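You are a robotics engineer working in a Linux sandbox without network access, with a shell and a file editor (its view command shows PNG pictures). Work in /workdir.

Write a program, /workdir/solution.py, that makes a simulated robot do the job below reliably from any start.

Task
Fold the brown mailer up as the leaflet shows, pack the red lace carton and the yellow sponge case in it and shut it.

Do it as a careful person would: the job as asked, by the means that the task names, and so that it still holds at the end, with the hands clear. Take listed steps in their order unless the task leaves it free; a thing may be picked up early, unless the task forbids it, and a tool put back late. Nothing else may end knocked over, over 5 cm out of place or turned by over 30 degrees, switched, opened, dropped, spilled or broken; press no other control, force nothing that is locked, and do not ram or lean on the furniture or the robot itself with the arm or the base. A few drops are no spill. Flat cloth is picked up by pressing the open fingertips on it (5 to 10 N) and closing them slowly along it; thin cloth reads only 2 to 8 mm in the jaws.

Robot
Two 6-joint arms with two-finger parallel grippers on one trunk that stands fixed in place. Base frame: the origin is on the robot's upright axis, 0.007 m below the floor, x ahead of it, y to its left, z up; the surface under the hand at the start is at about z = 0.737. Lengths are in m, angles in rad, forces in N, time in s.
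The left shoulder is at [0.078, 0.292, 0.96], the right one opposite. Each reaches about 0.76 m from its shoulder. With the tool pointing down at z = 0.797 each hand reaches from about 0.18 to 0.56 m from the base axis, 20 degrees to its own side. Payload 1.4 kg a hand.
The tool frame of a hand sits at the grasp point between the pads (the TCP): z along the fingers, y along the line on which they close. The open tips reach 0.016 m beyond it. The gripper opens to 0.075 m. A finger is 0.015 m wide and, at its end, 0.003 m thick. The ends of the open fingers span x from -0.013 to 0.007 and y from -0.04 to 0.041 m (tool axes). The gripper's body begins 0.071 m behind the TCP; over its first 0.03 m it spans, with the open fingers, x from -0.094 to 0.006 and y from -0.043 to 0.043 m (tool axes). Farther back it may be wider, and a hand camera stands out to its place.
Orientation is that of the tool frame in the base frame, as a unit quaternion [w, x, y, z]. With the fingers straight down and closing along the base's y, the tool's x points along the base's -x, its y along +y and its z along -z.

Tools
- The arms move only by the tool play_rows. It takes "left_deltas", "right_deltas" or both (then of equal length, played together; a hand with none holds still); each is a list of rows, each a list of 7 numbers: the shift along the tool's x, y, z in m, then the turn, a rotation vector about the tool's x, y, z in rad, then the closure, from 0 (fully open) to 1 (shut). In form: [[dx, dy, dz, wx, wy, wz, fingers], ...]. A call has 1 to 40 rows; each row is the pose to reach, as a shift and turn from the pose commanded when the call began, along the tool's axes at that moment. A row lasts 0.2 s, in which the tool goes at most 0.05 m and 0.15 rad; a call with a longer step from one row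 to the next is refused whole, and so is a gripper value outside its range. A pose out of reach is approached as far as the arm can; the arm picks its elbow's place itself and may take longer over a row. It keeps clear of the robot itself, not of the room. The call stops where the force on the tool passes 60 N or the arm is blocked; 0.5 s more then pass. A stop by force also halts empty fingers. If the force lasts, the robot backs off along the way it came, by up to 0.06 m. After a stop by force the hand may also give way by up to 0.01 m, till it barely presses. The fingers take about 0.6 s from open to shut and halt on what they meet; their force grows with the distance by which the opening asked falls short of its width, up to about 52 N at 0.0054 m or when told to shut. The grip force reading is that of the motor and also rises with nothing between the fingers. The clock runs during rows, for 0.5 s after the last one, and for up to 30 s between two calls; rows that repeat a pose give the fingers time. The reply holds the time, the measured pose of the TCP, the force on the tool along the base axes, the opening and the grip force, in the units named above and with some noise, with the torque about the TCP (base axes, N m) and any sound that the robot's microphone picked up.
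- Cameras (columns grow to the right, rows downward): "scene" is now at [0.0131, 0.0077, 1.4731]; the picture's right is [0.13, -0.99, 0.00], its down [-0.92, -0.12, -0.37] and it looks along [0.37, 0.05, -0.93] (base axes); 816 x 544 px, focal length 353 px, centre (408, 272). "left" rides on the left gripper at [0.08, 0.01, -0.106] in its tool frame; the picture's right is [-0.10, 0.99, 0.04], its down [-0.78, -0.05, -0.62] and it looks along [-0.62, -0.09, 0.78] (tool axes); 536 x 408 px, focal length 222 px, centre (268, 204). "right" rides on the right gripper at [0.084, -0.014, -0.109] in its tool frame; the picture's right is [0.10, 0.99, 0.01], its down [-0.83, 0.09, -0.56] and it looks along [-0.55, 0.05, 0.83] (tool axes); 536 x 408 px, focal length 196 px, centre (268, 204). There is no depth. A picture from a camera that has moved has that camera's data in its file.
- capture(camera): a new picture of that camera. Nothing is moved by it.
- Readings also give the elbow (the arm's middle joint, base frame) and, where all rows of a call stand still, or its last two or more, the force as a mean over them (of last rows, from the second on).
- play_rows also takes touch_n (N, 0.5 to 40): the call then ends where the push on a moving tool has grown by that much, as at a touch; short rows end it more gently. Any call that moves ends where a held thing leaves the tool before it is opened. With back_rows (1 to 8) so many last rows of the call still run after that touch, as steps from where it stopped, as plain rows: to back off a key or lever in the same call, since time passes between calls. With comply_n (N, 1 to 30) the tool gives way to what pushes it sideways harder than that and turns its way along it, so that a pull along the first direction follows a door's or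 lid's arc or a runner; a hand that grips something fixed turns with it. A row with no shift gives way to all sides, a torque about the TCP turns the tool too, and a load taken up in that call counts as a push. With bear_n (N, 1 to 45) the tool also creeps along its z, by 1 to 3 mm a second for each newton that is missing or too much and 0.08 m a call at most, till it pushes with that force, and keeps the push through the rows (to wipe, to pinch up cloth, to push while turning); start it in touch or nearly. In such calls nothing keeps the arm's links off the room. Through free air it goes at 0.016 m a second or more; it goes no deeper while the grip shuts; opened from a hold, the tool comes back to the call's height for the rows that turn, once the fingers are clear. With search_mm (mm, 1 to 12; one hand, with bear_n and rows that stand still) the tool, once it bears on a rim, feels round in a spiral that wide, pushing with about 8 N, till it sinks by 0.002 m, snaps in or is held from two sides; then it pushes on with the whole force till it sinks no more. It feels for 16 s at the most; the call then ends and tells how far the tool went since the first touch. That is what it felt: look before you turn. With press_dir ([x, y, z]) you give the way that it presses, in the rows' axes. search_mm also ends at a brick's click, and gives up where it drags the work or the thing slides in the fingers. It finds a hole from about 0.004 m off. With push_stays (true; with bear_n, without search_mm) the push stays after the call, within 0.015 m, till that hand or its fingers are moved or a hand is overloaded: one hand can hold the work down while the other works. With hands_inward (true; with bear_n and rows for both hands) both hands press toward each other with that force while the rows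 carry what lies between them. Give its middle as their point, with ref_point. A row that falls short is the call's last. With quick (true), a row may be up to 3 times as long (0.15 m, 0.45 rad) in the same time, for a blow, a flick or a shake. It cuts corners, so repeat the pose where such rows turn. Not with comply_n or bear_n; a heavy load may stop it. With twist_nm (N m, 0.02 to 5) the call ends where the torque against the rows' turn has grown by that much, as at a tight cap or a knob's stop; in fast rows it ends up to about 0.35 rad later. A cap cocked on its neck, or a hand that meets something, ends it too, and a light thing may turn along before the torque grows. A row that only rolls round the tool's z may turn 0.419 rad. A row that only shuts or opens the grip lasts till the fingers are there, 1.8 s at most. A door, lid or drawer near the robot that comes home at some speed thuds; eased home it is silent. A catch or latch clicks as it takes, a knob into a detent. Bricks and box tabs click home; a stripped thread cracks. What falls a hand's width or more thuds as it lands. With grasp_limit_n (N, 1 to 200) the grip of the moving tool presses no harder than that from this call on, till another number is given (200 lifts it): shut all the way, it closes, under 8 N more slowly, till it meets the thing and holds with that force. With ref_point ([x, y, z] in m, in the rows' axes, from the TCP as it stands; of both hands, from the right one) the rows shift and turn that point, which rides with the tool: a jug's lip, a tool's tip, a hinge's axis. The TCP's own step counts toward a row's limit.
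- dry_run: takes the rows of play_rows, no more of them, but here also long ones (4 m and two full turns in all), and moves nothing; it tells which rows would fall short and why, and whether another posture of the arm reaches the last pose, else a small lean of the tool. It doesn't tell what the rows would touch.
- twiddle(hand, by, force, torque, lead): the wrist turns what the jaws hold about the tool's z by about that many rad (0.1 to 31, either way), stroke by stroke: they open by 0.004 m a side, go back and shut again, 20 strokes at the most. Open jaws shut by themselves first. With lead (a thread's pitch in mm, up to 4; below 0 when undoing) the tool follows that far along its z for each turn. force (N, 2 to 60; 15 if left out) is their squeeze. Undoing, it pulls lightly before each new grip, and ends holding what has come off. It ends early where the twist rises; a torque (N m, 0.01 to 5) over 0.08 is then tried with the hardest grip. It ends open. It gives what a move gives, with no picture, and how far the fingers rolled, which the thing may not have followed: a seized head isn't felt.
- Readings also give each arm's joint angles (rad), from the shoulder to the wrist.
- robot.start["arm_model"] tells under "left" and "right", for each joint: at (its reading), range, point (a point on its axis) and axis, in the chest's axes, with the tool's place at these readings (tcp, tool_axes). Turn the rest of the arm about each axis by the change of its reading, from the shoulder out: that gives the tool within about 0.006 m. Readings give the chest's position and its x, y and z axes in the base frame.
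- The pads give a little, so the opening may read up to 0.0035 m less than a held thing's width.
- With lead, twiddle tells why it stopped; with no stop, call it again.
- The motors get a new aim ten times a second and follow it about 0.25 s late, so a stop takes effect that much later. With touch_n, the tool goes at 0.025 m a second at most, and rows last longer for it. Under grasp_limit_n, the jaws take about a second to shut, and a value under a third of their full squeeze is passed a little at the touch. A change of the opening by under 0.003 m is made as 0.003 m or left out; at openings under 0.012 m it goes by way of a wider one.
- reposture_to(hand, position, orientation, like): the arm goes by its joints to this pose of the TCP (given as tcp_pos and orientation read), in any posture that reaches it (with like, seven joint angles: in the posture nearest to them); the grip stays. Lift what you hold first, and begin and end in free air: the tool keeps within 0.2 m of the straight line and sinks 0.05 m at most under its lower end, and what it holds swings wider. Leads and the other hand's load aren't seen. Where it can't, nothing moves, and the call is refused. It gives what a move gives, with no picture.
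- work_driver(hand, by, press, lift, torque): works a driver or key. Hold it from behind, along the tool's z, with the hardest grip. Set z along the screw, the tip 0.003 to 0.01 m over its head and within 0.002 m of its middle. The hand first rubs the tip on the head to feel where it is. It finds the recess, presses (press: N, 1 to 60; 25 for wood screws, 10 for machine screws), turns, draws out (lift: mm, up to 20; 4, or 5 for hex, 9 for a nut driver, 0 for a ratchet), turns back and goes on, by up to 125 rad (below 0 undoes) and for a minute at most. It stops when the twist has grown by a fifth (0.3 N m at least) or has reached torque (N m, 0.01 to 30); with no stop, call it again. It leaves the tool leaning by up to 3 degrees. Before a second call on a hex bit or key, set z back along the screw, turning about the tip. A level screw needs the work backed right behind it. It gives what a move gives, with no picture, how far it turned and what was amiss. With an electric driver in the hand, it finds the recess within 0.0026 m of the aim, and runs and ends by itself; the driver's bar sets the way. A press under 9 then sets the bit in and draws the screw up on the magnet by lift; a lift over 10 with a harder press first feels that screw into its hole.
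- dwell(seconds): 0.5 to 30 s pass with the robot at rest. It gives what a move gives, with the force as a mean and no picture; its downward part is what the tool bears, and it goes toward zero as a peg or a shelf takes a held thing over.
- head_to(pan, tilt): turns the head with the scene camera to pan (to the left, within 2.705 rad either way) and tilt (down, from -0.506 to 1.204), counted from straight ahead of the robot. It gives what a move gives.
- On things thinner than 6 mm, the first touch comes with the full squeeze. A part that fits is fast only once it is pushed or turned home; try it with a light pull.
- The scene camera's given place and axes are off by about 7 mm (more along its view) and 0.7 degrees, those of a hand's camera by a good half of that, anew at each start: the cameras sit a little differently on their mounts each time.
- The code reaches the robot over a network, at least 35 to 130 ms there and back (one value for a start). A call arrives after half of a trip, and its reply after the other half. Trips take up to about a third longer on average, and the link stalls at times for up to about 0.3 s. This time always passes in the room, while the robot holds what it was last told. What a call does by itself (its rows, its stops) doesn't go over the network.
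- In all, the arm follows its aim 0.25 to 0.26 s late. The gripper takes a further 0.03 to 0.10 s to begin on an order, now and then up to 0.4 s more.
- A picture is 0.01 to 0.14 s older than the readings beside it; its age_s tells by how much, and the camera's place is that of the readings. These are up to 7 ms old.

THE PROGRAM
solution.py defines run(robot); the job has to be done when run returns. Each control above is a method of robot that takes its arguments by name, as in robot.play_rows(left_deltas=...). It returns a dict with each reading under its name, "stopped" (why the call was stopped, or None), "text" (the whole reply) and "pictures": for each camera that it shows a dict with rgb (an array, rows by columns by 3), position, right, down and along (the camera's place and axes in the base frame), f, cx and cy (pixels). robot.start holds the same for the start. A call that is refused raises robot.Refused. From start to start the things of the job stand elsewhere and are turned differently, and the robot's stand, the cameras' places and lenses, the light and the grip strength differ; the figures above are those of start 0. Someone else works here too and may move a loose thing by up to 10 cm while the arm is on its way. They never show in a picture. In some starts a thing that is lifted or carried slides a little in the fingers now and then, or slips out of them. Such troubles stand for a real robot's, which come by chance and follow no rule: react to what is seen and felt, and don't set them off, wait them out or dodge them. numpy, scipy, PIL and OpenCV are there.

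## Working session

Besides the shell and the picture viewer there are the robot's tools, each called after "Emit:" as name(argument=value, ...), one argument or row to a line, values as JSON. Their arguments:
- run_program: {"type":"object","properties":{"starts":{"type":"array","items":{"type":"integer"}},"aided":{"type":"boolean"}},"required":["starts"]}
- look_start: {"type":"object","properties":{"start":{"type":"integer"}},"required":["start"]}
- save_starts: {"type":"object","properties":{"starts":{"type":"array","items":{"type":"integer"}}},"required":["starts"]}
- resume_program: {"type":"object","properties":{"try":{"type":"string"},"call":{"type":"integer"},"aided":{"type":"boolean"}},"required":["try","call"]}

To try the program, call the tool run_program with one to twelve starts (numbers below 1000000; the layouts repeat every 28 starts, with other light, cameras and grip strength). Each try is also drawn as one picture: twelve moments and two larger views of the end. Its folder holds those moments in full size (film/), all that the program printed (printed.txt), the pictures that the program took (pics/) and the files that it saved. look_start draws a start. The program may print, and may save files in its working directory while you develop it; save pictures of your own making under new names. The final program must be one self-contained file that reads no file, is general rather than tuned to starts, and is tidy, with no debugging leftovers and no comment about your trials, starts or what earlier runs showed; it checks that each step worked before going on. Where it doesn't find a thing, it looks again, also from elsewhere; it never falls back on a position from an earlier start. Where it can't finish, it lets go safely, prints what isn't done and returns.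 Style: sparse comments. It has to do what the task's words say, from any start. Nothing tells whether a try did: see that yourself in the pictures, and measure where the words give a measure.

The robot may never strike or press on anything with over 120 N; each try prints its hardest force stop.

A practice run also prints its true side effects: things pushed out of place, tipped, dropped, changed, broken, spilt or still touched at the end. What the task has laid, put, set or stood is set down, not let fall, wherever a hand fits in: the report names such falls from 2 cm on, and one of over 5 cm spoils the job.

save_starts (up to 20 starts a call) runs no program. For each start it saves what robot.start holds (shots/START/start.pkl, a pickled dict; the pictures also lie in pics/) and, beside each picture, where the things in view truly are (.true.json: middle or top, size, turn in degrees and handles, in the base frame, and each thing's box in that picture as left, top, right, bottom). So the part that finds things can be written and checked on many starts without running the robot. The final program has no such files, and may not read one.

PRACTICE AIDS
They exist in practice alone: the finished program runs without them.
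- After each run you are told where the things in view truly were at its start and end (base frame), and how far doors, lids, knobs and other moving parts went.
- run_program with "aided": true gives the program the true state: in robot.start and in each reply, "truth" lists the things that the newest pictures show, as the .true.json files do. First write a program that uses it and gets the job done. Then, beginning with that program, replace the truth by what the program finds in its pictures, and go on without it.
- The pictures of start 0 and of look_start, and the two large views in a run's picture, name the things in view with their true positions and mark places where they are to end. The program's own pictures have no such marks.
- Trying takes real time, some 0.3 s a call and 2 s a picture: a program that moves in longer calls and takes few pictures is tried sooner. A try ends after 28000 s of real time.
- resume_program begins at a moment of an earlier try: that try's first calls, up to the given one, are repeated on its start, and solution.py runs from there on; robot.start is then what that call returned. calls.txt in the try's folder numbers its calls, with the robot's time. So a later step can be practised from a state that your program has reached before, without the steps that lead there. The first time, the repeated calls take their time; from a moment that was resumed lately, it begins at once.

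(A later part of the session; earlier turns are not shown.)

```bash
cd /workdir && wc -l src/* && cat src/a_geom.py src/b_model.py
```

```text
  155 src/a_geom.py
   97 src/b_model.py
  296 src/c_world.py
  104 src/d_motion.py
  127 src/e_job.py
  241 src/f_fold.py
   81 src/g_pack.py
  124 src/h_close.py
   23 src/i_run.py
  106 src/z_dev.py
 1354 total
"""Folds the mailer, packs the carton and the case in it and shuts it.

Lengths are in mm; poses are 4x4 matrices. The box frame has its origin on the
table under the middle of the mailer's floor, X to the right, Y toward the lid.
"""
import re

import cv2
import numpy as np
from scipy.ndimage import map_coordinates
from scipy.spatial.transform import Rotation

HANDS = ("left", "right")
SIDE = {"left": -1, "right": 1}
OTHER = {"left": "right", "right": "left"}
MAX_OPENING = 75.0
ITEMS = {"carton": (46, 110), "case": (48, 96)}


class Failed(Exception):
    pass


def sind(a):
    return np.sin(np.radians(a))


def cosd(a):
    return np.cos(np.radians(a))


def unit(v):
    return v / np.maximum(np.linalg.norm(v, axis=-1, keepdims=True), 1e-9)


def rot(v):
    return cv2.Rodrigues(np.array(v, float))[0]


def rotvec(R):
    return Rotation.from_matrix(R).as_rotvec()


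def pose(p=(0, 0, 0), R=np.eye(3)):
    T = np.eye(4)
    T[:3, :3], T[:3, 3] = R, p
    return T


def inv(T):
    return pose(-T[:3, 3] @ T[:3, :3], T[:3, :3].T)


def apply(T, points):
    return np.asarray(points, float) @ T[:3, :3].T + T[:3, 3]


def planar(x, y, z, yaw):
    return pose((x, y, z), rot([0, 0, np.radians(yaw)]))


def nudged(T, twist):
    """T shifted and turned about its own origin, along the outer axes."""
    return pose(T[:3, 3] + twist[:3], rot(twist[3:]) @ T[:3, :3])


def between(A, B):
    return np.r_[B[:3, 3] - A[:3, 3], rotvec(B[:3, :3] @ A[:3, :3].T)]


# ---------------------------------------------------------------- the arms

WRIST_TO_TCP = np.array([44.0, 0, 166.2])
TIP = pose((0, 0, 16.0))
PALM = (6, 0, -82)
JOINT_STIFFNESS = 1000 * np.array([270, 400, 400, 25, 18, 14])
JOINT_RANGE = np.array([[-2.583, 3.019], [-1.536, 2.059], [0.45, 3.054],
                        [-1.536, 1.536], [0.035, 3.107], [-2.059, 2.059]])


def joints_for(hand, T):
    """Joint angles for a TCP pose; NaN where it is too far."""
    s, R = SIDE[hand], T[:3, :3]
    w = T[:3, 3] - R @ WRIST_TO_TCP - [60, -300 * s, 960]
    azimuth = np.arctan2(w[1], w[0])
    A = rot([0, 0, -azimuth]) @ R
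    swing, pitch = -np.arcsin(A[1, 2]), np.arctan2(A[0, 2], A[2, 2]) % (2 * np.pi)
    B = rot([-swing, 0, 0]) @ rot([0, -pitch, 0]) @ A
    r = np.hypot(w[0], w[1]) - 20 - 74.1 * np.sin(pitch)
    z = w[2] - 74.1 * np.cos(pitch)
    upper, fore = 264.0, np.hypot(60, 245)
    c = (r * r + z * z - upper ** 2 - fore ** 2) / (2 * upper * fore)
    bend = np.arccos(c) if abs(c) <= 1 else np.nan
    shoulder = np.arctan2(r, z) - np.arctan2(fore * np.sin(bend), upper + fore * np.cos(bend))
    elbow = bend + np.arctan2(60, 245)
    return np.array([s * azimuth, shoulder, elbow, pitch - shoulder - elbow,
                     np.pi / 2 + s * swing, s * np.arctan2(B[1, 0], B[0, 0])])


def joint_margin(q):
    if np.isnan(q).any():
        return -1.0
    return min((q - JOINT_RANGE[:, 0]).min(), (JOINT_RANGE[:, 1] - q).min())


def chain(hand, q):
    """The TCP pose, and a point on and the direction of each joint's axis."""
    s = SIDE[hand]
    R = rot([0, 0, s * q[0]])
    points = [np.array([60, -300.0 * s, 960])]
    axes = [np.array([0, 0, 1.0 * s])] + [R[:, 1]] * 3
    points.append(points[0] + 20 * R[:, 0])
    for angle, link in zip(q[1:4], ([0, 0, 264], [-60, 0, 245], [0, 0, 74.1])):
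        R = R @ rot([0, angle, 0])
        points.append(points[-1] + R @ link)
    axes.append(s * R[:, 0])
    R = R @ rot([s * (q[4] - np.pi / 2), 0, 0]) @ rot([0, 0, s * q[5]])
    axes.append(s * R[:, 2])
    return pose(points[-1] + R @ WRIST_TO_TCP, R), np.array(points + points[-1:]), np.array(axes)


def error_basis(hand, q):
    """Columns: what one standard deviation of each flaw of the arm does to the TCP."""
    T, points, axes = chain(hand, q)
    tcp, along = T[:3, 3], T[:3, 2]

    def turns(a, p):
        return np.hstack([np.cross(a, tcp - p), a])

    def shifts(a):
        return np.hstack([a, 0 * a])

    centres = np.array([points[0], points[1:3].mean(0), points[2:4].mean(0), points[4],
                        points[4] + 10 * along, points[4] + 80 * along])
    weights = np.outer([0, 1.3, 0.85, 0.46, 0.35, 0.75], [0, 0, -9.81e-3])
    load = np.array([np.cross(centres[j:] - points[j], weights[j:]).sum(0) @ axes[j]
                     for j in range(6)])
    J = turns(axes, points)
    travel = q - [0.5, 0.6, 1.6, 0.8, 1.57, 0]
    return np.vstack([J * np.c_[[0.01, 0.01, 0.012, 0.03, 0.025, 0.03]],
                      (J * np.c_[load * [0, 0.0005, 0.002, 0.01, 0.03, 0]])[1:5],
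                      J * np.c_[0.004 * travel],
                      0.01 * turns(np.eye(3)[:2], points[0]),
                      5 * shifts(np.eye(3)),
                      1.5 * shifts(unit(np.diff(points[1:5], axis=0)))]).T


ARM_FLAWS = 24


def give(hand, tip, force, contact=(0, 0, 0)):
    """The twist by which a command has to lie beyond the fingertips for the hand to push with a force."""
    _, points, axes = chain(hand, joints_for(hand, tip @ inv(TIP)))
    torques = np.cross(axes, apply(tip, contact) - points) @ force
    return torques / JOINT_STIFFNESS @ np.hstack([np.cross(axes, tip[:3, 3] - points), axes])


# ---------------------------------------------------------------- the mailer

HALF_THICKNESS = 1.5


def mirrored(half):
    return half + [(-x, y) for x, y in reversed(half)]


def make_panels():
    """name: (parent, point on the crease, crease axis, outline in the flat blank)."""
    panels = {
        "floor": (None, (0, 0), (1, 0), mirrored([(108.3, 66.5), (108.3, -66.5)])),
        "front": ("floor", (0, -66.5), (-1, 0),
                  mirrored([(105, -66.5), (105, -129.5), (10, -129.5), (5, -121)])),
        "back": ("floor", (0, 66.5), (1, 0), mirrored([(105, 129.5), (105, 66.5)])),
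        "lid": ("back", (0, 129.5), (1, 0), mirrored([(97, 259.2), (97, 129.5)])),
        "tuck": ("lid", (0, 259.2), (1, 0), mirrored([(75, 316), (87, 311), (92.5, 298), (93.2, 259.2)])),
    }
    ear = [(105, 127.2), (143, 124.3), (168, 111.3), (168, 74), (164, 70), (105, 70)]
    wing = [(97, 251.8), (151.9, 232.6), (151.8, 186.5), (143, 170), (134, 156), (125, 145.5),
            (116, 137.5), (107, 132.5), (97, 131.5)]
    for hand, s in SIDE.items():
        for name, parent, x, outline in (
                ("front ear", "front", 105, [(x, -y) for x, y in reversed(ear)]),
                ("back ear", "back", 105, ear),
                ("wing", "lid", 97, wing),
                ("outer", "floor", 108.3, [(108.3, 68), (171.3, 68), (171.3, -68), (108.3, -68)]),
                ("top", hand + " outer", 171.3, [(171.3, 63.5), (178.1, 63.5), (178.1, -63.5), (171.3, -63.5)]),
                ("inner", hand + " top", 178.1, [(178.1, 63.5), (240, 60.5), (240, 48), (243, 46), (243, 24),
                                                 (240, 22), (240, -22), (243, -24), (243, -46), (240, -48),
                                                 (240, -60.5), (178.1, -63.5)])):
            panels[f"{hand} {name}"] = (parent, (s * x, 0), (0, -s), [(s * x, y) for x, y in outline][::s])
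    return {name: (parent, np.array([*point, HALF_THICKNESS]), np.array([*axis, 0.0]),
                   np.array([(x, y, HALF_THICKNESS) for x, y in outline]))
            for name, (parent, point, axis, outline) in panels.items()}


PANELS = make_panels()
NAMES = list(PANELS)
CREASES = NAMES[1:]


def panel_poses(folds):
    poses = {None: np.eye(4)}
    for name, (parent, point, axis, _) in PANELS.items():
        R = rot(axis * np.radians(folds.get(name, 0)))
        poses[name] = poses[parent] @ pose(point - R @ point, R)
    return np.array([poses[name] for name in NAMES])


def panel_pose(name, folds):
    return panel_poses(folds)[NAMES.index(name)]


def make_edge_samples(spacing=5):
    panel, points, tangents = [], [], []
    for i, name in enumerate(NAMES):
        outline = PANELS[name][3]
        for a, b in zip(outline, np.roll(outline, -1, 0)):
            length = np.linalg.norm(b - a)
            if length > 8:
                for u in np.linspace(3, length - 3, int(length / spacing)):
                    panel.append(i)
                    points.append(a + u * unit(b - a))
                    tangents.append(unit(b - a))
    return np.array(panel), np.array(points), np.array(tangents)


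def hangs_on(name, crease):
    return name is not None and (name == crease or hangs_on(PANELS[name][0], crease))


EDGE_PANEL, EDGE_POINT, EDGE_TANGENT = make_edge_samples()
CARRIES = np.array([[hangs_on(name, crease) for crease in CREASES] for name in NAMES])


def in_polygon(outline, xy):
    a, b = outline[None, :, :2], np.roll(outline, -1, 0)[None, :, :2]
    x, y = xy[:, None, 0], xy[:, None, 1]
    spans = (a[..., 1] > y) != (b[..., 1] > y)
    at = a[..., 0] + (y - a[..., 1]) * (b[..., 0] - a[..., 0]) / (b[..., 1] - a[..., 1] + 1e-12)
    return (spans & (x < at)).sum(1) % 2 == 1


def first_hit(poses, eye, points):
    """Distance along each ray from the eye through a point to the nearest panel, and that panel."""
    depth, which = np.full(len(points), np.inf), np.full(len(points), -1)
    rays = unit(points - eye)
    for i, (name, T) in enumerate(zip(NAMES, poses)):
        origin, d = apply(inv(T), eye), rays @ T[:3, :3]
        t = (HALF_THICKNESS - origin[2]) / (d[:, 2] + 1e-12)
        hit = (t > 0) & (t < depth) & in_polygon(PANELS[name][3], origin + t[:, None] * d)
        depth[hit], which[hit] = t[hit], i
    return depth, which
```

```bash
cd /workdir && cat src/c_world.py
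```

```text
# ---------------------------------------------------------------- seeing

def camera_reading(picture):
    R = np.stack([picture[k] for k in ("right", "down", "along")], 1)
    return pose(1000 * np.array(picture["position"]), Rotation.from_matrix(R).as_matrix())


def sample(image, uv):
    return map_coordinates(image, [uv[..., 1], uv[..., 0]], order=1, mode="nearest")


def filled(shape, polygons):
    mask = np.zeros(shape, np.float32)
    for corners in polygons:
        cv2.fillPoly(mask, [np.round(16 * np.clip(corners, -9999, 9999)).astype(np.int32)], 1, shift=4)
    return mask


class View:
    def __init__(self, camera, picture):
        self.camera, self.reading = camera, camera_reading(picture)
        self.f, self.centre = picture["f"], np.array([picture["cx"], picture["cy"]]) - 0.5
        self.rgb = np.asarray(picture["rgb"])
        self.size = np.array(self.rgb.shape[1::-1])
        self.red = cv2.GaussianBlur(self.rgb[..., 0].astype(np.float32), (0, 0), 0.6)
        logs = np.log(cv2.GaussianBlur(self.rgb.astype(np.float32), (0, 0), 0.8) + 3)
        self.warmth, self.blueness = logs[..., 0] - logs[..., 1], logs[..., 2] - logs[..., 1]

    def project(self, C, points):
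        d = (points - C[:3, 3]) @ C[:3, :3]
        return self.centre + self.f * d[..., :2] / np.maximum(d[..., 2:], 1e-3)

    def shows(self, uv, margin=5):
        return ((uv > margin) & (uv < self.size - 1 - margin)).all(-1)


class Plan:
    """A square grid on the XY plane of a frame, as a camera at C sees it."""

    def __init__(self, view, C, frame, half, cell):
        self.frame, self.half, self.cell = frame, half, cell
        self.eye = apply(inv(frame), C[:3, 3])
        X, Y = np.meshgrid(*[np.arange(-half, half + 1, cell)] * 2)
        self.points = apply(frame, np.stack([X, Y, 0 * X], -1))
        self.uv = np.clip(view.project(C, self.points), -9, 9999).astype(np.float32)

    def lay(self, image):
        return cv2.remap(image.astype(np.float32), self.uv, None, cv2.INTER_LINEAR)

    def cells(self, points):
        rays = apply(inv(self.frame), points) - self.eye
        return (self.eye[:2] - rays[:, :2] * self.eye[2] / rays[:, 2:] + self.half) / self.cell

    def cover(self, polygons):
        return filled(self.uv.shape[:2], map(self.cells, polygons))


class World:
    """One Gaussian belief about the flaws of arms and cameras, the mailer's place and its folds."""

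    LENS = {"scene": np.arange(0, 6), "left": np.arange(6, 12), "right": np.arange(12, 18)}
    ARM = {"left": 18 + np.arange(ARM_FLAWS), "right": 18 + ARM_FLAWS + np.arange(ARM_FLAWS)}
    PLACE = 18 + 2 * ARM_FLAWS + np.arange(4)
    FOLD = PLACE[-1] + 1 + np.arange(len(CREASES))
    PLAY = FOLD[-1] + 1 + np.arange(6)

    def __init__(self, start):
        self.mount = {h: inv(tcp_reading(start, h)) @ camera_reading(start["pictures"][h]) for h in HANDS}
        self.x = np.zeros(self.PLAY[-1] + 1)
        self.P = np.eye(len(self.x))
        self.reset(self.LENS["scene"], 0, [5, 5, 8, 0.008, 0.008, 0.008])
        for h in HANDS:
            self.reset(self.LENS[h], 0, [3, 3, 6, 0.005, 0.005, 0.005])
        self.reset(self.PLACE, [380, 0, 732, -90], [100, 100, 8, 30])
        self.reset(self.FOLD, 0, 0.05)
        self.hues = {}

    def reset(self, index, value, spread):
        self.x[index] = value
        self.P[index, :] = self.P[:, index] = 0
        self.P[index, index] = np.square(spread)

    def expect(self, crease, angle, spread):
        self.reset(self.FOLD[CREASES.index(crease)], angle, spread)

    def loosen(self, shift, turn):
        self.P[self.PLACE, self.PLACE] += np.square([shift, shift, 0, turn])
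        self.P[self.FOLD, self.FOLD] += 1

    @property
    def box(self):
        return planar(*self.x[self.PLACE])

    @property
    def folds(self):
        return dict(zip(CREASES, self.x[self.FOLD]))

    def true_tcp(self, hand, T):
        q = joints_for(hand, T)
        if np.isnan(q).any():
            raise Failed(f"a pose is out of the {hand} arm's reach")
        return nudged(T, error_basis(hand, q) @ self.x[self.ARM[hand]])

    def command_for(self, hand, wanted):
        T = wanted
        for _ in range(3):
            T = nudged(T, between(self.true_tcp(hand, T), wanted))
        if joint_margin(joints_for(hand, T)) < 0.02:
            print(hand, np.round(wanted, 2), joints_for(hand, T))  # DEV
            raise Failed(f"a pose is out of the {hand} arm's range")
        return T

    def camera(self, view):
        """The camera's true pose, and its derivative (a twist about the lens) by the belief."""
        name, J = view.camera, np.zeros((6, len(self.x)))
        C = view.reading
        if name in HANDS:
            T = C @ inv(self.mount[name])
            J[:, self.ARM[name]] = error_basis(name, joints_for(name, T))
            J[:, self.PLAY] = np.eye(6)
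            C = nudged(T, J @ self.x) @ self.mount[name]
            J[:3] += np.cross(J[3:].T, C[:3, 3] - T[:3, 3]).T
        e = self.x[self.LENS[name]]
        J[:, self.LENS[name]] = np.kron(np.eye(2), C[:3, :3])
        return C @ pose(e[:3], rot(e[3:])), J

    def outline(self, view, C):
        """Visible points of the mailer's silhouette: panel, place, pixel and outward normal."""
        poses = self.box @ panel_poses(self.folds)
        R, eye = poses[EDGE_PANEL, :3, :3], C[:3, 3]
        points = np.einsum("nij,nj->ni", R, EDGE_POINT) + poses[EDGE_PANEL, :3, 3]
        tangents = np.einsum("nij,nj->ni", R, EDGE_TANGENT)
        across = unit(np.cross(points - eye, tangents))
        across *= np.sign((across * np.cross(R[:, :, 2], tangents)).sum(1))[:, None]
        points += HALF_THICKNESS * np.sign((across * R[:, :, 2]).sum(1))[:, None] * R[:, :, 2]
        uv = view.project(C, points)
        t = unit(view.project(C, points + tangents) - uv)
        normals = np.c_[-t[:, 1], t[:, 0]]
        gain = ((view.project(C, points + across) - uv) * normals).sum(1)
        normals *= np.sign(gain)[:, None]
        keep = view.shows(uv)
        for pixels in (1, 4):
            beside = points + across * pixels / np.maximum(abs(gain), 0.05)[:, None]
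            keep[keep] = first_hit(poses, eye, beside[keep])[1] < 0
        return EDGE_PANEL[keep], points[keep], uv[keep], normals[keep]

    def slopes(self, view, C, J_camera, panel, points, normals):
        """How far each edge point moves across its edge in the picture, by the belief."""
        uv = view.project(C, points)
        g = np.stack([((view.project(C, points + 0.1 * e) - uv) * normals).sum(1) * 10 for e in np.eye(3)], 1)
        J = -np.hstack([g, np.cross(points - C[:3, 3], g)]) @ J_camera
        J[:, self.PLACE] = np.c_[g, np.radians(np.cross(points - self.box[:3, 3], g)[:, 2])]
        for k, T in enumerate((self.box @ panel_poses(self.folds))[1:]):
            _, point, axis, _ = PANELS[CREASES[k]]
            moment = np.cross(points - apply(T, point), g) @ T[:3, :3] @ axis
            J[:, self.FOLD[k]] = np.radians(moment) * CARRIES[panel, k]
        return J

    def find_edges(self, view, uv, normals, reach):
        """Offset of the best step from card to table along each normal, and where there is one."""
        card, table, _ = self.hues[view.camera]
        steps = np.arange(-np.ceil(reach.max()) - 3, np.ceil(reach.max()) + 3.01, 0.5)
        line = uv[:, None] + normals[:, None] * steps[:, None]
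        share = (sample(view.warmth, line) - table) / (card - table)
        red = sample(view.red, line)
        offsets = steps[6:-6]
        drop = red[:, 5:-7] - red[:, 7:-5]
        score = drop * (share[:, :-12] > 0.72) * (share[:, 12:] < 0.33) * (red[:, 2:-10] > 1.15 * red[:, 10:-2])
        score = score * np.maximum(1 - 0.5 * (offsets / reach[:, None]) ** 2, 0) * (abs(offsets) <= reach[:, None])
        best = score.argmax(1)
        near = np.maximum(drop, 0) ** 2 * (abs(offsets - offsets[best][:, None]) <= 1.5)
        return near @ offsets / (near.sum(1) + 1e-9), score.max(1) > 2

    def observe(self, view, rounds=9):
        """Fits the belief to a picture; gives the number of edge points that then agree."""
        self.reset(self.PLAY, 0, [0.6, 0.6, 0.5, 0.002, 0.002, 0.002])
        x0, information = self.x.copy(), np.linalg.inv(self.P)
        for k in range(rounds):
            C, J_camera = self.camera(view)
            panel, points, uv, normals = self.outline(view, C)
            if len(uv) < 15:
                self.x = x0
                return 0
            J = self.slopes(view, C, J_camera, panel, points, normals)
            spread = np.sqrt(np.einsum("ni,ni->n", J @ self.P, J))
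            reach = np.clip(3 * spread, 0, 40) * 0.65 ** max(k - 1, 0) + 2.5
            offset, found = self.find_edges(view, uv, normals, reach)
            scale = np.maximum(reach / 3.5, 0.8)
            weight = found / (1 + (offset / scale) ** 2) / 1.2 ** 2
            H = information + J.T @ (J * weight[:, None])
            self.x = self.x + np.linalg.solve(H, J.T @ (weight * offset) - information @ (self.x - x0))
        self.P = np.linalg.inv(H)
        agree = found & (abs(offset) < 1.5)
        dev_seen(self, view, uv, agree)  # DEV
        return int(agree.sum())

    def surfaces(self, view):
        """Which pixels show card and which the table's top."""
        if view.camera not in self.hues:
            level = view.warmth - np.percentile(view.warmth[view.red > 25], 6)
            return (level > 0.23) & (level < 0.75), level < 0.12
        card, table, blueness = self.hues[view.camera]
        share = (view.warmth - table) / (card - table)
        return (share > 0.72) & (share < 1.7) & (abs(view.blueness - blueness + 0.07) < 0.24), share < 0.3

    def plan(self, view, half, cell=4, height=0):
        x, y, z, _ = self.x[self.PLACE]
        return Plan(view, self.camera(view)[0], pose((x, y, z + height)), half, cell)

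    def polygons(self, change=0, folds=()):
        poses = planar(*self.x[self.PLACE] + change) @ panel_poses(dict(self.folds, **dict(folds)))
        return [apply(T, PANELS[name][3]) for name, T in zip(NAMES, poses)]

    def search(self, view, reach, turn):
        """The change of place with which the mailer best covers the card in view, and how well."""
        wide, near = self.plan(view, 440 + reach), self.plan(view, 440)
        card, table = (wide.lay(mask) for mask in self.surfaces(view))
        best = (-np.inf, None)
        for angle in range(-turn, turn + 1, 3):
            cover = near.cover(self.polygons([0, 0, 0, angle]))
            rim = cv2.dilate(cover, np.ones((15, 15))) - cover
            scores = cv2.matchTemplate(card - table, cover, cv2.TM_CCORR) - cv2.matchTemplate(card, rim, cv2.TM_CCORR)
            _, score, _, corner = cv2.minMaxLoc(scores / cover.sum())
            if score > best[0]:
                best = score, np.array([*(wide.cell * np.array(corner) - reach), 0, angle])
        return best

    def likeliest(self, view, guesses):
        """Which set of folds best covers the card in view; earlier ones win where it is close."""
        C, (card, table) = self.camera(view)[0], self.surfaces(view)
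        scores = []
        for folds in guesses:
            cover = filled(card.shape, [view.project(C, corners) for corners in self.polygons(0, folds)]) > 0
            scores.append(int(card[cover].sum()) - int(table[cover].sum()) - 3 * len(scores) - 15 * bool(scores))
        return guesses[np.argmax(scores)]

    def learn_hues(self, view, change):
        plan = self.plan(view, 600)
        cover = plan.cover(self.polygons(change))
        card, table = (plan.lay(mask) > 0.9 for mask in self.surfaces(view))
        card, table = card & (cover > 0), table & (cv2.dilate(cover, np.ones((15, 15))) > cover)
        warmth, blueness = plan.lay(view.warmth), plan.lay(view.blueness)
        self.hues[view.camera] = np.median(warmth[card]), np.median(warmth[table]), np.median(blueness[card])

    def free_place(self, view, wanted):
        """The place nearest to the wanted one to which the mailer can slide on free table."""
        plan, place = self.plan(view, 560), self.x[self.PLACE]
        poses = panel_poses(self.folds)
        cover = cv2.dilate(np.uint8(plan.cover(self.polygons())), np.ones((7, 7)))
        green = cv2.morphologyEx(np.uint8(plan.lay(self.surfaces(view)[1]) > 0.3), cv2.MORPH_OPEN, np.ones((5, 5)))
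        parts = cv2.connectedComponents(green | np.uint8(cover & (plan.points[..., 0] > place[0])))[1]
        hull = cv2.convexHull(cv2.findNonZero(green * (parts == parts[cover > 0].max())))
        top = cv2.fillPoly(0 * green, [hull], 1)
        free = np.uint8((green >= top) | (cover > 0)
                        | (cv2.erode(top, np.ones((9, 9))) == 0) & (plan.points[..., 0] < place[0]))
        room, support = (plan.cell * cv2.distanceTransform(m, cv2.DIST_L2, 3) for m in (free, top))
        room = np.where(plan.points[..., 0] > place[0] + 200, np.minimum(room, support), room)
        edge = (np.einsum("nij,nj->ni", poses[EDGE_PANEL, :3, :3], EDGE_POINT) + poses[EDGE_PANEL, :3, 3])[::3]
        edge[:, 2] = 0
        feet = np.array([(-90, -66, 0), (90, -66, 0)])

        def cost(goal):
            swept = np.vstack([apply(planar(*place + share * (goal - place)), edge) for share in (0.25, 0.5, 0.75, 1)])
            clearance = sample(room, plan.cells(swept)).min()
            ledge = sample(support, plan.cells(apply(planar(*goal), feet))).min()
            return (np.sum(((goal - wanted) / [20, 45, np.inf, 6]) ** 2)
                    + (max(25 - clearance, 0) / 3) ** 2 + (max(32 - ledge, 0) / 4) ** 2)

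        self.dev = plan, room, support  # DEV
        return min((np.array([x, y, place[2], wanted[3] + turn]) for x in wanted[0] + np.arange(-64, 41, 8)
                    for y in wanted[1] + np.arange(-105, 106, 15) for turn in (-10, -5, 0, 5, 10)), key=cost)

    def find_item(self, view, item, frame, reach):
        """The item's frame, if it lies flat on the given frame's plane within reach of its origin."""
        card, table, blueness = self.hues[view.camera]
        if item == "case":
            mask = view.blueness < blueness - 0.45
        else:
            share = (view.warmth - table) / (card - table)
            bright = view.red > 1.45 * np.median(np.append(view.red[share < 0.2], 60))
            mask = (share > 1.8) & (view.red > 30) | bright & (share > 0.3) & (view.blueness > blueness + 0.1)
        plan = Plan(view, self.camera(view)[0], frame @ pose((0, 0, 12)), reach + 70, 2)
        blobs = cv2.morphologyEx(np.uint8(plan.lay(mask) > 0.5), cv2.MORPH_CLOSE, np.ones((5, 5)))
        blobs = cv2.morphologyEx(blobs, cv2.MORPH_OPEN, np.ones((5, 5)))
        self.dev = blobs  # DEV
        best = (1, None)
        for blob in cv2.findContours(blobs, cv2.RETR_EXTERNAL, cv2.CHAIN_APPROX_SIMPLE)[0]:
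            centre, size, turn = cv2.minAreaRect(blob)
            misfit = np.linalg.norm((np.sort(size) * plan.cell - ITEMS[item] - 3) / [20, 28])
            if misfit < best[0] and cv2.contourArea(blob) > 0.65 * np.prod(size):
                best = misfit, frame @ planar(*(plan.cell * np.array(centre) - plan.half), 0,
                                              turn + 90 * (size[0] > size[1]))
        self.dev_misfit = best[0]  # DEV
        return best[1]
```

```bash
cd /workdir && cat src/d_motion.py src/e_job.py
```

```text
# ---------------------------------------------------------------- moving

UPRIGHT = np.array([[0, -1, 0], [-1, 0, 0], [0, 0, -1.0]])
AHEAD = planar(0, 0, 0, -90)


def aim(spin=0, to_x=0, to_y=0):
    """Fingers down and camera at the front, spun about Z, then pointed toward X and Y (degrees)."""
    return rot(np.radians([to_y, -to_x, 0])) @ rot([0, 0, np.radians(spin)]) @ UPRIGHT


def sided(hand, T):
    return T if hand == "right" else np.diag([-1, 1, 1, 1]) @ T @ np.diag([1, -1, 1, 1])


def lean(degrees):
    """Leans a hand outward, about Y."""
    return rot([0, np.radians(degrees), 0])


def polar(radius, angle, behind=0):
    """A point in the XZ plane, that far behind a panel that stands at the angle."""
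    return np.array([radius * cosd(angle) + behind * sind(angle), 0, radius * sind(angle) - behind * cosd(angle)])


def touching(point, normal, R):
    """Where the shut fingertips have to be to touch a face at a point."""
    x, y, _ = R.T
    return point + 3.5 * x + (7.5 * abs(x @ normal) + 3 * abs(y @ normal)) * normal


def tcp_reading(reply, hand):
    w, x, y, z = reply[hand + "_orientation"]
    return pose(1000 * np.array(reply[hand + "_tcp_pos"]), Rotation.from_quat([x, y, z, w]).as_matrix())


class Arms:
    """Moves the true fingertips along waypoints: (position, orientation, opening)."""

    def __init__(self, robot, world):
        self.robot, self.world, self.reply = robot, world, robot.start
        self.command = {h: tcp_reading(robot.start, h) for h in HANDS}
        self.opening = {h: min(1000 * robot.start[h + "_width"], MAX_OPENING) for h in HANDS}
        self.heard = ""

    def target(self, hand):
        return self.world.true_tcp(hand, self.command[hand]) @ TIP

    def tip(self, hand):
        return self.world.true_tcp(hand, tcp_reading(self.reply, hand)) @ TIP

    def width(self, hand):
        return 1000 * self.reply[hand + "_width"]

    def force(self, hand):
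        return np.array(self.reply.get(hand + "_mean force", self.reply[hand + "_contact_force"]))

    def move(self, frame, paths, speed=150, settle=0, **options):
        """Both hands pass their n-th waypoints together; speed is in mm/s."""
        tracks = {h: [(self.target(h), self.opening[h])] for h in paths}
        for i in range(max(map(len, paths.values()))):
            legs, count = {}, 1
            for h, path in paths.items():
                p, R, opening = path[min(i, len(path) - 1)]
                T, was = tracks[h][-1]
                twist = between(T, frame @ pose(p, R))
                legs[h] = T, twist, was, opening
                count = max(count, np.linalg.norm(twist[:3]) / (0.2 * speed),
                            np.linalg.norm(twist[3:]) / 0.13, abs(opening - was) / 25)
            count = int(np.ceil(count - 0.02))
            for h, (T, twist, was, opening) in legs.items():
                tracks[h] += [(nudged(T, twist * k / count), was + (opening - was) * k / count)
                              for k in range(1, count + 1)]
        rows = {h: [(self.world.command_for(h, T @ inv(TIP)), opening)
                    for T, opening in track[1:] + track[-1:] * settle] for h, track in tracks.items()}
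        while any(rows.values()):
            rows = self.play(rows, options)

    def play(self, rows, options):
        """Plays as many rows as fit in a call and gives back those that are left."""
        deltas = {}
        for h, track in rows.items():
            steps = [(inv(self.command[h]) @ T, opening) for T, opening in track[:40]]
            deltas[h + "_deltas"] = [np.r_[D[:3, 3] / 1000, rotvec(D[:3, :3]),
                                           np.clip(1 - opening / MAX_OPENING, 0, 1)].tolist()
                                     for D, opening in steps]
        self.reply = self.robot.play_rows(**deltas, **options)
        for h, track in rows.items():
            self.command[h], self.opening[h] = track[:40][-1]
        dev_played(self, rows)  # DEV
        self.heard += "".join(re.findall(r"heard:.*", self.reply["text"]))
        stop = self.reply["stopped"]
        if not stop and "out of reach" not in self.reply["text"]:
            return {h: track[40:] for h, track in rows.items()}
        count = max(map(len, rows.values()))
        rows = {h: rows.get(h) or [(self.command[h], self.opening[h])] * count for h in HANDS}
        self.command = {h: tcp_reading(self.reply, h) for h in HANDS}
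        if "left the tool" not in str(stop):
            raise Failed("a move fell short: " + str(stop or "out of reach"))
        done = min(int(re.search(r"row (\d+)", stop)[1]), count) - 1
        return {h: [(nudged(self.command[h], between(self.command[h], track[done][0]) / 2), track[done][1])]
                + track[done:] for h, track in rows.items()}


# ---------------------------------------------------------------- the job

REST = (215, -10, 110), aim(0, 0, 15), 0
HIGH = (190, 20, 205), aim(90, -50), 0
SIDE_VIEW = (160, -80, 170), aim(90, -25), 40
TILT = panel_pose("right outer", {"right outer": -7})
GRASP = pose((0, 0, 8), aim(0, 0, 30))


class Job:
    def __init__(self, robot):
        self.robot = robot
        self.world = World(robot.start)
        self.arms = Arms(robot, self.world)

    @property
    def near(self):
        """The hand on whose side the mailer lies."""
        return "left" if apply(self.world.box, (0, 100, 0))[1] > 0 else "right"

    def view(self, camera):
        reply = self.robot.capture(camera=camera)
        dev_truth(reply)  # DEV
        DEV['log'].append(['pic', DEV['call'], camera, reply, self.world.x.copy(), self.world.P.copy()])  # DEV
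        return View(camera, reply["pictures"][camera])

    def look(self, camera):
        count = self.world.observe(self.view(camera))
        DEV['log'][-1] += [self.world.x.copy(), self.world.P.copy()]  # DEV
        return count

    def go(self, hands, path, speed=150, settle=0, **options):
        self.go_both({h: path for h in ([hands] if hands in HANDS else hands)}, speed, settle, **options)

    def go_both(self, paths, speed=150, settle=0, **options):
        """Waypoints are written for the right hand and may end in a force to push with."""
        box, tracks = self.world.box, {}
        for hand, path in paths.items():
            for p, R, opening, *push in path:
                T = box @ sided(hand, pose(p, R))
                if push:
                    force = box[:3, :3] @ (push[0] * np.array([SIDE[hand], 1, 1]))
                    T = nudged(T, give(hand, T, force, *push[1:]))
                tracks.setdefault(hand, []).append((T[:3, 3], T[:3, :3], opening))
        self.arms.move(np.eye(4), tracks, speed, settle, **options)

    def tip(self, hand):
        return sided(hand, inv(self.world.box) @ self.arms.tip(hand))

    def target(self, hand):
        return sided(hand, inv(self.world.box) @ self.arms.target(hand))

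    def lag(self, hand):
        return self.target(hand)[:3, 3] - self.tip(hand)[:3, 3]

    def park(self, *hands):
        self.arms.move(AHEAD, {h: [((SIDE[h] * 400, 300, 930), aim(), 0)] for h in hands}, 220)

    def insist(self, goals, tries=1, speed=40):
        """Moves on to waypoints, making up for the lag that the readings show."""
        for _ in range(tries):
            self.go_both({h: [(p + np.clip(self.lag(h), -30, 30), R, opening)]
                          for h, (p, R, opening) in goals.items()}, speed)
            if all(np.linalg.norm(self.tip(h)[:3, 3] - goals[h][0]) < 2 for h in goals):
                return True
        return False

    def leave(self, *hands):
        tips = {h: self.tip(h) for h in hands}
        self.go_both({h: [((*T[:2, 3], max(T[2, 3], 100)), T[:3, :3], self.arms.opening[h]), REST]
                      for h, T in tips.items()})

    def survey(self, expected=None, others=(), camera="scene"):
        """Finds the mailer again; folds that were worked on are as expected or like one of the others."""
        world, view = self.world, self.view(camera)
        for name, angle in (expected or {}).items():
            world.expect(name, angle, 6)
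        world.loosen(5, 2)
        if camera == "scene":
            fit, change = world.search(view, 120, 30)
            if fit > 0.2 and (abs(change) > [8, 8, 1, 4]).any():
                print('  MOVED', fit, change)  # DEV
                world.x[world.PLACE] += change
        if others:
            for name, angle in world.likeliest(view, [expected] + [{**expected, **f} for f in others]).items():
                world.expect(name, angle, 6)
        count = world.observe(view)
        DEV['log'][-1] += [self.world.x.copy(), self.world.P.copy()]  # DEV
        if count < 25:
            raise Failed("the mailer is not seen where it should be")
        return world.folds

    def measure(self, crease, expected, camera="scene", top=110):
        angles = sorted(range(0, top + 1, 10), key=lambda a: abs(a - expected))
        return self.survey({crease: expected}, [{crease: a} for a in angles], camera)[crease]

    def find_blank(self):
        world = self.world
        self.park(*HANDS)
        for pan, tilt in ((None, None), (0, 1.1), (0.5, 1.1), (-0.5, 1.1)):
            if tilt:
                self.robot.head_to(pan=pan, tilt=tilt)
            view = self.view("scene")
            fit, change = world.search(view, 240, 72)
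            if fit > 0.55:
                world.learn_hues(view, change)
                world.reset(world.PLACE, world.x[world.PLACE] + change, [30, 30, 8, 5])
                if world.observe(view) > 120:
                    return
        raise Failed("the flat mailer is not in view")

    def calibrate(self):
        """Pictures of the blank from several postures tell where the hands truly are."""
        world = self.world
        frame = planar(*world.x[world.PLACE][:3], -90)
        stations = [(130, -30, 170, 0, 0, 10), (150, 0, 70, 0, 0, 0), (130, 0, 70, -75, -25, 0),
                    (130, 130, 80, 0, 0, 35), (150, 20, 90, 45, -35, 0)]
        for dx, dy, dz, spin, to_x, to_y in stations:
            self.arms.move(frame, {h: [((s * dx, dy, dz), aim(s * spin, s * to_x, to_y), 0)]
                                   for h, s in SIDE.items()}, 200, settle=2)
            for h in HANDS:
                view = self.view(h)
                if h not in world.hues:
                    world.learn_hues(view, world.search(view, 60, 9)[1])
                world.observe(view)
```

```bash
cd /workdir && cat src/f_fold.py
```

```text
    def slide_to(self, goal):
        """Drags the mailer under two fingertips, in steps that keep the push light."""
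        world = self.world
        start = world.x[world.PLACE].copy()
        spots = {h: np.array([100.0 * s, -20, 0]) for h, s in SIDE.items()}

        def finger(hand, z, *force):
            to_y = np.interp(apply(world.box, spots[hand])[0], (220, 450), (-12, 15))
            turn = SIDE[hand] * np.radians(-90 - world.x[world.PLACE][3])
            return [((100, -20, z), rot([0, 0, turn]) @ aim(90, -20, to_y), 0, *force)]

        self.go_both({h: finger(h, 100) + finger(h, 12) for h in HANDS})
        self.go_both({h: finger(h, 0) for h in HANDS}, 40)
        way = max(np.linalg.norm(apply(planar(*goal), p) - apply(world.box, p)) for p in spots.values())
        for share in np.linspace(0, 1, int(way / 16) + 2):
            ahead = planar(*start + (share + 0.01) * (goal - start))
            world.x[world.PLACE] = start + share * (goal - start)
            pulls = {h: unit(apply(inv(world.box) @ ahead, p) - p) * (SIDE[h], 1, 0) for h, p in spots.items()}
            self.go_both({h: finger(h, self.tip(h)[2, 3], 3 * pulls[h] - (0, 0, 6)) for h in HANDS}, 40)
        self.go_both({h: finger(h, 20) for h in HANDS}, 40)
        self.leave(*HANDS)

    def square_up(self):
        world = self.world
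        self.leave(*HANDS)
        self.survey()
        goal = world.free_place(self.view("scene"), np.array([378, 0, 0, -90]))
        print('goal', goal)  # DEV
        for _ in range(3):
            if (abs(goal - world.x[world.PLACE]) < [10, 25, np.inf, 5]).all():
                return
            self.slide_to(np.r_[goal[:2], world.box[2, 3], goal[3]])
            self.survey()

    def press(self, hand, xy, R, height=100):
        self.go(hand, [((*xy, height), R, 0), ((*xy, 12), R, 0)])
        self.go(hand, [((*xy, -4), R, 0), ((*xy, 0), R, 0, (0, 0, -25))], 40)

    def pry(self, hand, push):
        """Lifts a flat back ear by the friction of one pad on its edge, until its crease takes a set."""
        R = lean(5) @ aim(0, 0, 12)
        to_centre = MAX_OPENING / 2 * R[:, 1]

        def pad(radius, angle, z, force=(0, 0, 0)):
            return polar(radius, angle) + (105, 92, z) + to_centre, R, MAX_OPENING, force

        self.go(hand, [pad(70, 0, 90), pad(70, 0, 12)])
        self.go(hand, [pad(70, 0, -3), pad(70, 0, -3, (0, 0, -10))], 40)
        table = (self.tip(hand)[:3, 3] - to_centre)[2]
        self.go(hand, [pad(70, 0, table, (0, 0, -4)), pad(60, 0, table, (-push, 0, -6))], 50)
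        self.go(hand, [pad(60, 0, table, (-push, 0, 2))], 6)
        self.go(hand, [pad(60, a, table, polar(-push, a)) for a in np.linspace(5, 52, 9)], 20, 8)
        self.go(hand, [pad(62, 40, table), pad(80, 35, 0), pad(80, 35, 30)], 60)

    def fold_back_ear(self, hand):
        ear = hand + " back ear"
        angle = self.measure(ear, self.world.folds[ear])
        self.press(OTHER[hand], (30, 30), aim(0, -20, 10))
        for push in (9, 12, 15):
            if angle < 12:
                self.pry(hand, push)
                self.go(hand, [((205, 60, 60), aim(20, 0, 30), MAX_OPENING)])
                angle = self.measure(ear, 20, hand, 60)
        if angle < 12:
            raise Failed(f"the {ear} does not come off the table")
        self.crease(hand, planar(105, 88, 0, 0), aim(0, 0, 12), 148, (30, 25))
        self.leave(*HANDS)
        if self.measure(ear, 87) < 70:
            raise Failed(f"the {ear} does not stand")

    def pinch_back_ear(self, hand, wall, to_y):
        """Gives the hand's waypoint as a function of the back wall's angle and the mailer's tipping."""
        grip = inv(panel_pose("back", {"back": wall}))[:3, :3] @ aim(0, 0, to_y)

        def holding(angle, tipping=np.eye(4), opening=0, above=0):
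            T = tipping @ panel_pose("back", {"back": angle}) @ pose((105, 102, 36), grip) @ pose((0, 0, -above))
            return T[:3, 3], T[:3, :3], opening

        p, R, _ = holding(wall, above=45)
        self.go(hand, [(p + (0, -15, 25), aim(0, 0, to_y + 8), 40), (p, R, 40), holding(wall, opening=40)], 120)
        self.go(hand, [holding(wall)], settle=2)
        self.check_grip(hand, "back ear")
        return holding

    def check_grip(self, hand, part):
        if self.arms.width(hand) < 0.9:
            raise Failed(f"the {hand} hand missed the {part}")

    def start_walls(self):
        """Tips the floor up from the held front wall, then lowers it from the back wall."""
        hand, wall = self.near, self.measure("back", self.world.folds["back"], top=60)
        self.press(OTHER[hand], (60, -82), aim(90, -10, 0))
        holding = self.pinch_back_ear(hand, wall, 3)
        self.go(hand, [holding(wall, panel_pose("front", {"front": -a})) for a in (10, 20, 30, 40, 48)], 70, 15)
        self.go(OTHER[hand], [((60, -82, 25), aim(90, -10, 0), 0)])
        top = min(wall + 54, 85)
        self.go(hand, [holding(top + (wall - top) * a / 54, panel_pose("front", {"front": -a}))
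                       for a in (40, 30, 20, 10, 0)], 70)
        self.press(OTHER[hand], (60, -35), aim(90, -10, 0), 25)
        self.world.expect("front", 20, 6)
        for _ in range(4):
            rest = 0.57 * (top - 14)
            self.go(hand, [holding((top + rest) / 2), holding(rest), holding(rest, opening=40),
                           holding(rest, opening=40, above=55)], 70)
            wall = self.measure("back", rest, top=60)
            if wall > 45 or top > 84:
                break
            top = min(wall + 54, 88)
            holding = self.raise_back(hand, wall, top, 3)
        self.leave(*HANDS)
        if self.measure("front", 20, top=50) < 10 or wall < 28:
            raise Failed("the front and back walls took no set")

    def crease(self, hand, hinge, grip, top, tilts):
        """Gets under a pried panel and bends it over."""
        def finger(point, angle):
            return apply(hinge, point), hinge[:3, :3] @ lean(np.interp(angle, (20, 70), tilts)) @ grip, 0

        self.go(hand, [finger((78, 0, 60), 0), finger((75, 0, 5), 0)], 100)
        self.go(hand, [finger(polar(63, a) - (3, 0, 15), a) for a in (18.5, 30, 45, 60, 75)], 40)
        arc = [finger(polar(48, a, 2), a) for a in np.linspace(75, top, 6)]
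        self.go(hand, arc, 40, 25)
        self.go(hand, arc[::-1] + [finger((40, 0, 90), 50)], 100)

    def fold_front(self):
        hand = OTHER[self.near]
        self.survey()
        self.go(hand, [((120, -110, 90), aim(90, -20, 0), 0), ((80, -130, 70), aim(90, -20, 0), 0)])
        self.press(OTHER[hand], (25, 28), aim(15, -10, 13))
        self.crease(hand, planar(70, -66.5, 0, -90), aim(180, 0, -20), 149, (5, 30))
        self.leave(hand)
        self.leave(OTHER[hand])
        if self.measure("front", 83, top=90) < 65:
            raise Failed("the front wall does not stand")

    def turn_front_ears(self):
        def holding(angle, opening=0, above=0):
            T = panel_pose("right front ear", {"front": 85, "right front ear": angle})
            T = T @ pose((140, -103 - above, 1.5), rot([np.pi / 2, 0, 0]) @ aim(-90, -8))
            return T[:3, 3], T[:3, :3], opening

        self.go(HANDS, [holding(10, 60, 70), holding(10, 60)], 120)
        self.go(HANDS, [holding(10)], settle=2)
        for hand in HANDS:
            self.check_grip(hand, "front ear")
        for hand in HANDS:
            self.go(hand, [holding(a) for a in np.linspace(20, 149, 10)], 60, 20)
            self.go(hand, [holding(a) for a in (125, 105, 85)], 100)
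        self.go(HANDS, [holding(85, 40), holding(85, 40, 70)], 100)
        self.leave(*HANDS)
        ears = [h + " front ear" for h in HANDS]
        folds = self.survey(dict.fromkeys(ears, 85), [{ear: a} for a in (50, 25, 0) for ear in ears])
        if min(folds[ear] for ear in ears) < 55:
            raise Failed("the front ears did not stay turned in")

    def raise_back(self, hand, wall, top, to_y):
        holding = self.pinch_back_ear(hand, wall, to_y)
        self.go(hand, [holding(a) for a in np.linspace(wall, top, 6)[1:]], 70, 15)
        return holding

    def roll_side(self, hand, lowering):
        def fingers(point, tilt, opening=0, to_y=30):
            R = lean(tilt) @ aim(0, 0, to_y)
            return point + (0, 8, 0) - opening / 2 * R[:, 1], R, opening

        def rising(angle, out=0):
            return fingers(polar(132, angle) + (107 + out, 0, -12), 35, 0, np.interp(angle, (15, 50), (10, 30)))

        def over(angle):
            tilt = np.interp(angle, (180, 210, 240, 270), (30, 25, 15, 0))
            point = polar(6.8, 45 + angle / 2) + polar(45, angle, 2) + (108.3, 0, 64.5)
            return fingers(point, tilt, MAX_OPENING if angle < 170 else (110 - point[0]) / cosd(tilt))

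        p, R, _ = rising(15, 22)
        self.go(hand, [(p + (0, 0, 70), R, 0), (p, R, 0), rising(15)], 120)
        self.go(OTHER[hand], lowering, 50)
        self.go(hand, [rising(a) for a in (25, 40, 55, 70)], 60)
        self.go(hand, [over(a) for a in (90, 110, 135, 160, 180, 195, 210, 225, 240)], 40)
        return self.click_tabs(hand)

    def squeeze_side(self, hand):
        """Brings the inner wall up to the ears; the roll of the jaws lifts its tabs over the floor."""
        R = aim(0, 0, 30)
        for low in (20, 15, 12, 12):
            self.go(hand, [((97, 10, low), lean(-3) @ R, 26), ((104, 10, low + 3), R, 12)], 10)
            self.go(hand, [((105, 10, low + 3), R, 0)], settle=2)
            if self.arms.width(hand) < 12:
                return True
        return False

    def click_tabs(self, hand):
        """The palm bears on the ridge while the jaws work the tabs over their slots."""
        def bearing(opening, push):
            return (105, 22, 26), aim(0, 0, 50), opening, (0, 0, -push), PALM

        self.arms.heard = ""
        if not self.squeeze_side(hand):
            return False
        self.go(hand, [((105, 10, 25), aim(0, 0, 30), 13), ((105, 22, 32), aim(0, 0, 50), 13)], 40)
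        push = 5
        for newtons in (28, 35, 41):
            self.go(hand, [bearing(0, push - 20 if push > 20 else 0)], 30, 3)
            for opening in (8.5, 8.5, 8.5, 8.5, 12, 0, 12):
                if "click" not in self.arms.heard:
                    self.go(hand, [bearing(opening, push)], 30, 2)
                    push += np.clip(0.7 * (newtons - self.arms.force(hand)[2]), -10, 14)
        self.go(hand, [bearing(14, push - 5)], 30, 2)
        self.go(hand, [((105, 22, 32), aim(0, 0, 50), 22), ((105, 8, 25), aim(0, 0, 30), 22)], 40)
        return "click" in self.arms.heard

    def latched(self, hand, clicked):
        if not clicked:
            raise Failed(f"the {hand} side's tabs did not click")
        for name in ("front ear", "back ear", "outer", "top", "inner"):
            self.world.expect(f"{hand} {name}", 90, 1)
        for name in ("front", "back"):
            self.world.expect(name, 89, 2)

    def first_side(self):
        holder = self.near
        hand = self.first = OTHER[holder]
        top = 88
        holding = self.raise_back(holder, self.measure("back", self.world.folds["back"], top=60), top, 3)
        top += np.clip(87 - self.measure("back", 85), -8, 8)
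        self.go(holder, [holding(top)], 50)
        self.go(holder, [holding(top, TILT)], 50)
        self.latched(hand, self.roll_side(hand, [holding(top), (*holding(top), (0, 0, -12))]))
        self.go(holder, [holding(top), holding(top), holding(top, opening=40)], 50)
        self.leave(*HANDS)

    def second_side(self):
        holder = self.first
        self.survey()
        p, R = (105, 8, 25), aim(0, 0, 30)
        self.go(holder, [((105, -5, 100), R, 36), (p, R, 36), (p, R, 0)], 120, 2)
        self.check_grip(holder, "side wall")
        self.go(holder, [(apply(TILT, p), TILT[:3, :3] @ R, 0)], 50)
        self.latched(OTHER[holder], self.roll_side(OTHER[holder], [(p, R, 0), (p, R, 0, (0, 0, -12))]))
        self.go(holder, [(p, R, 0), (p, R, 0), (p, R, 24)], 50)
        self.leave(*HANDS)
```

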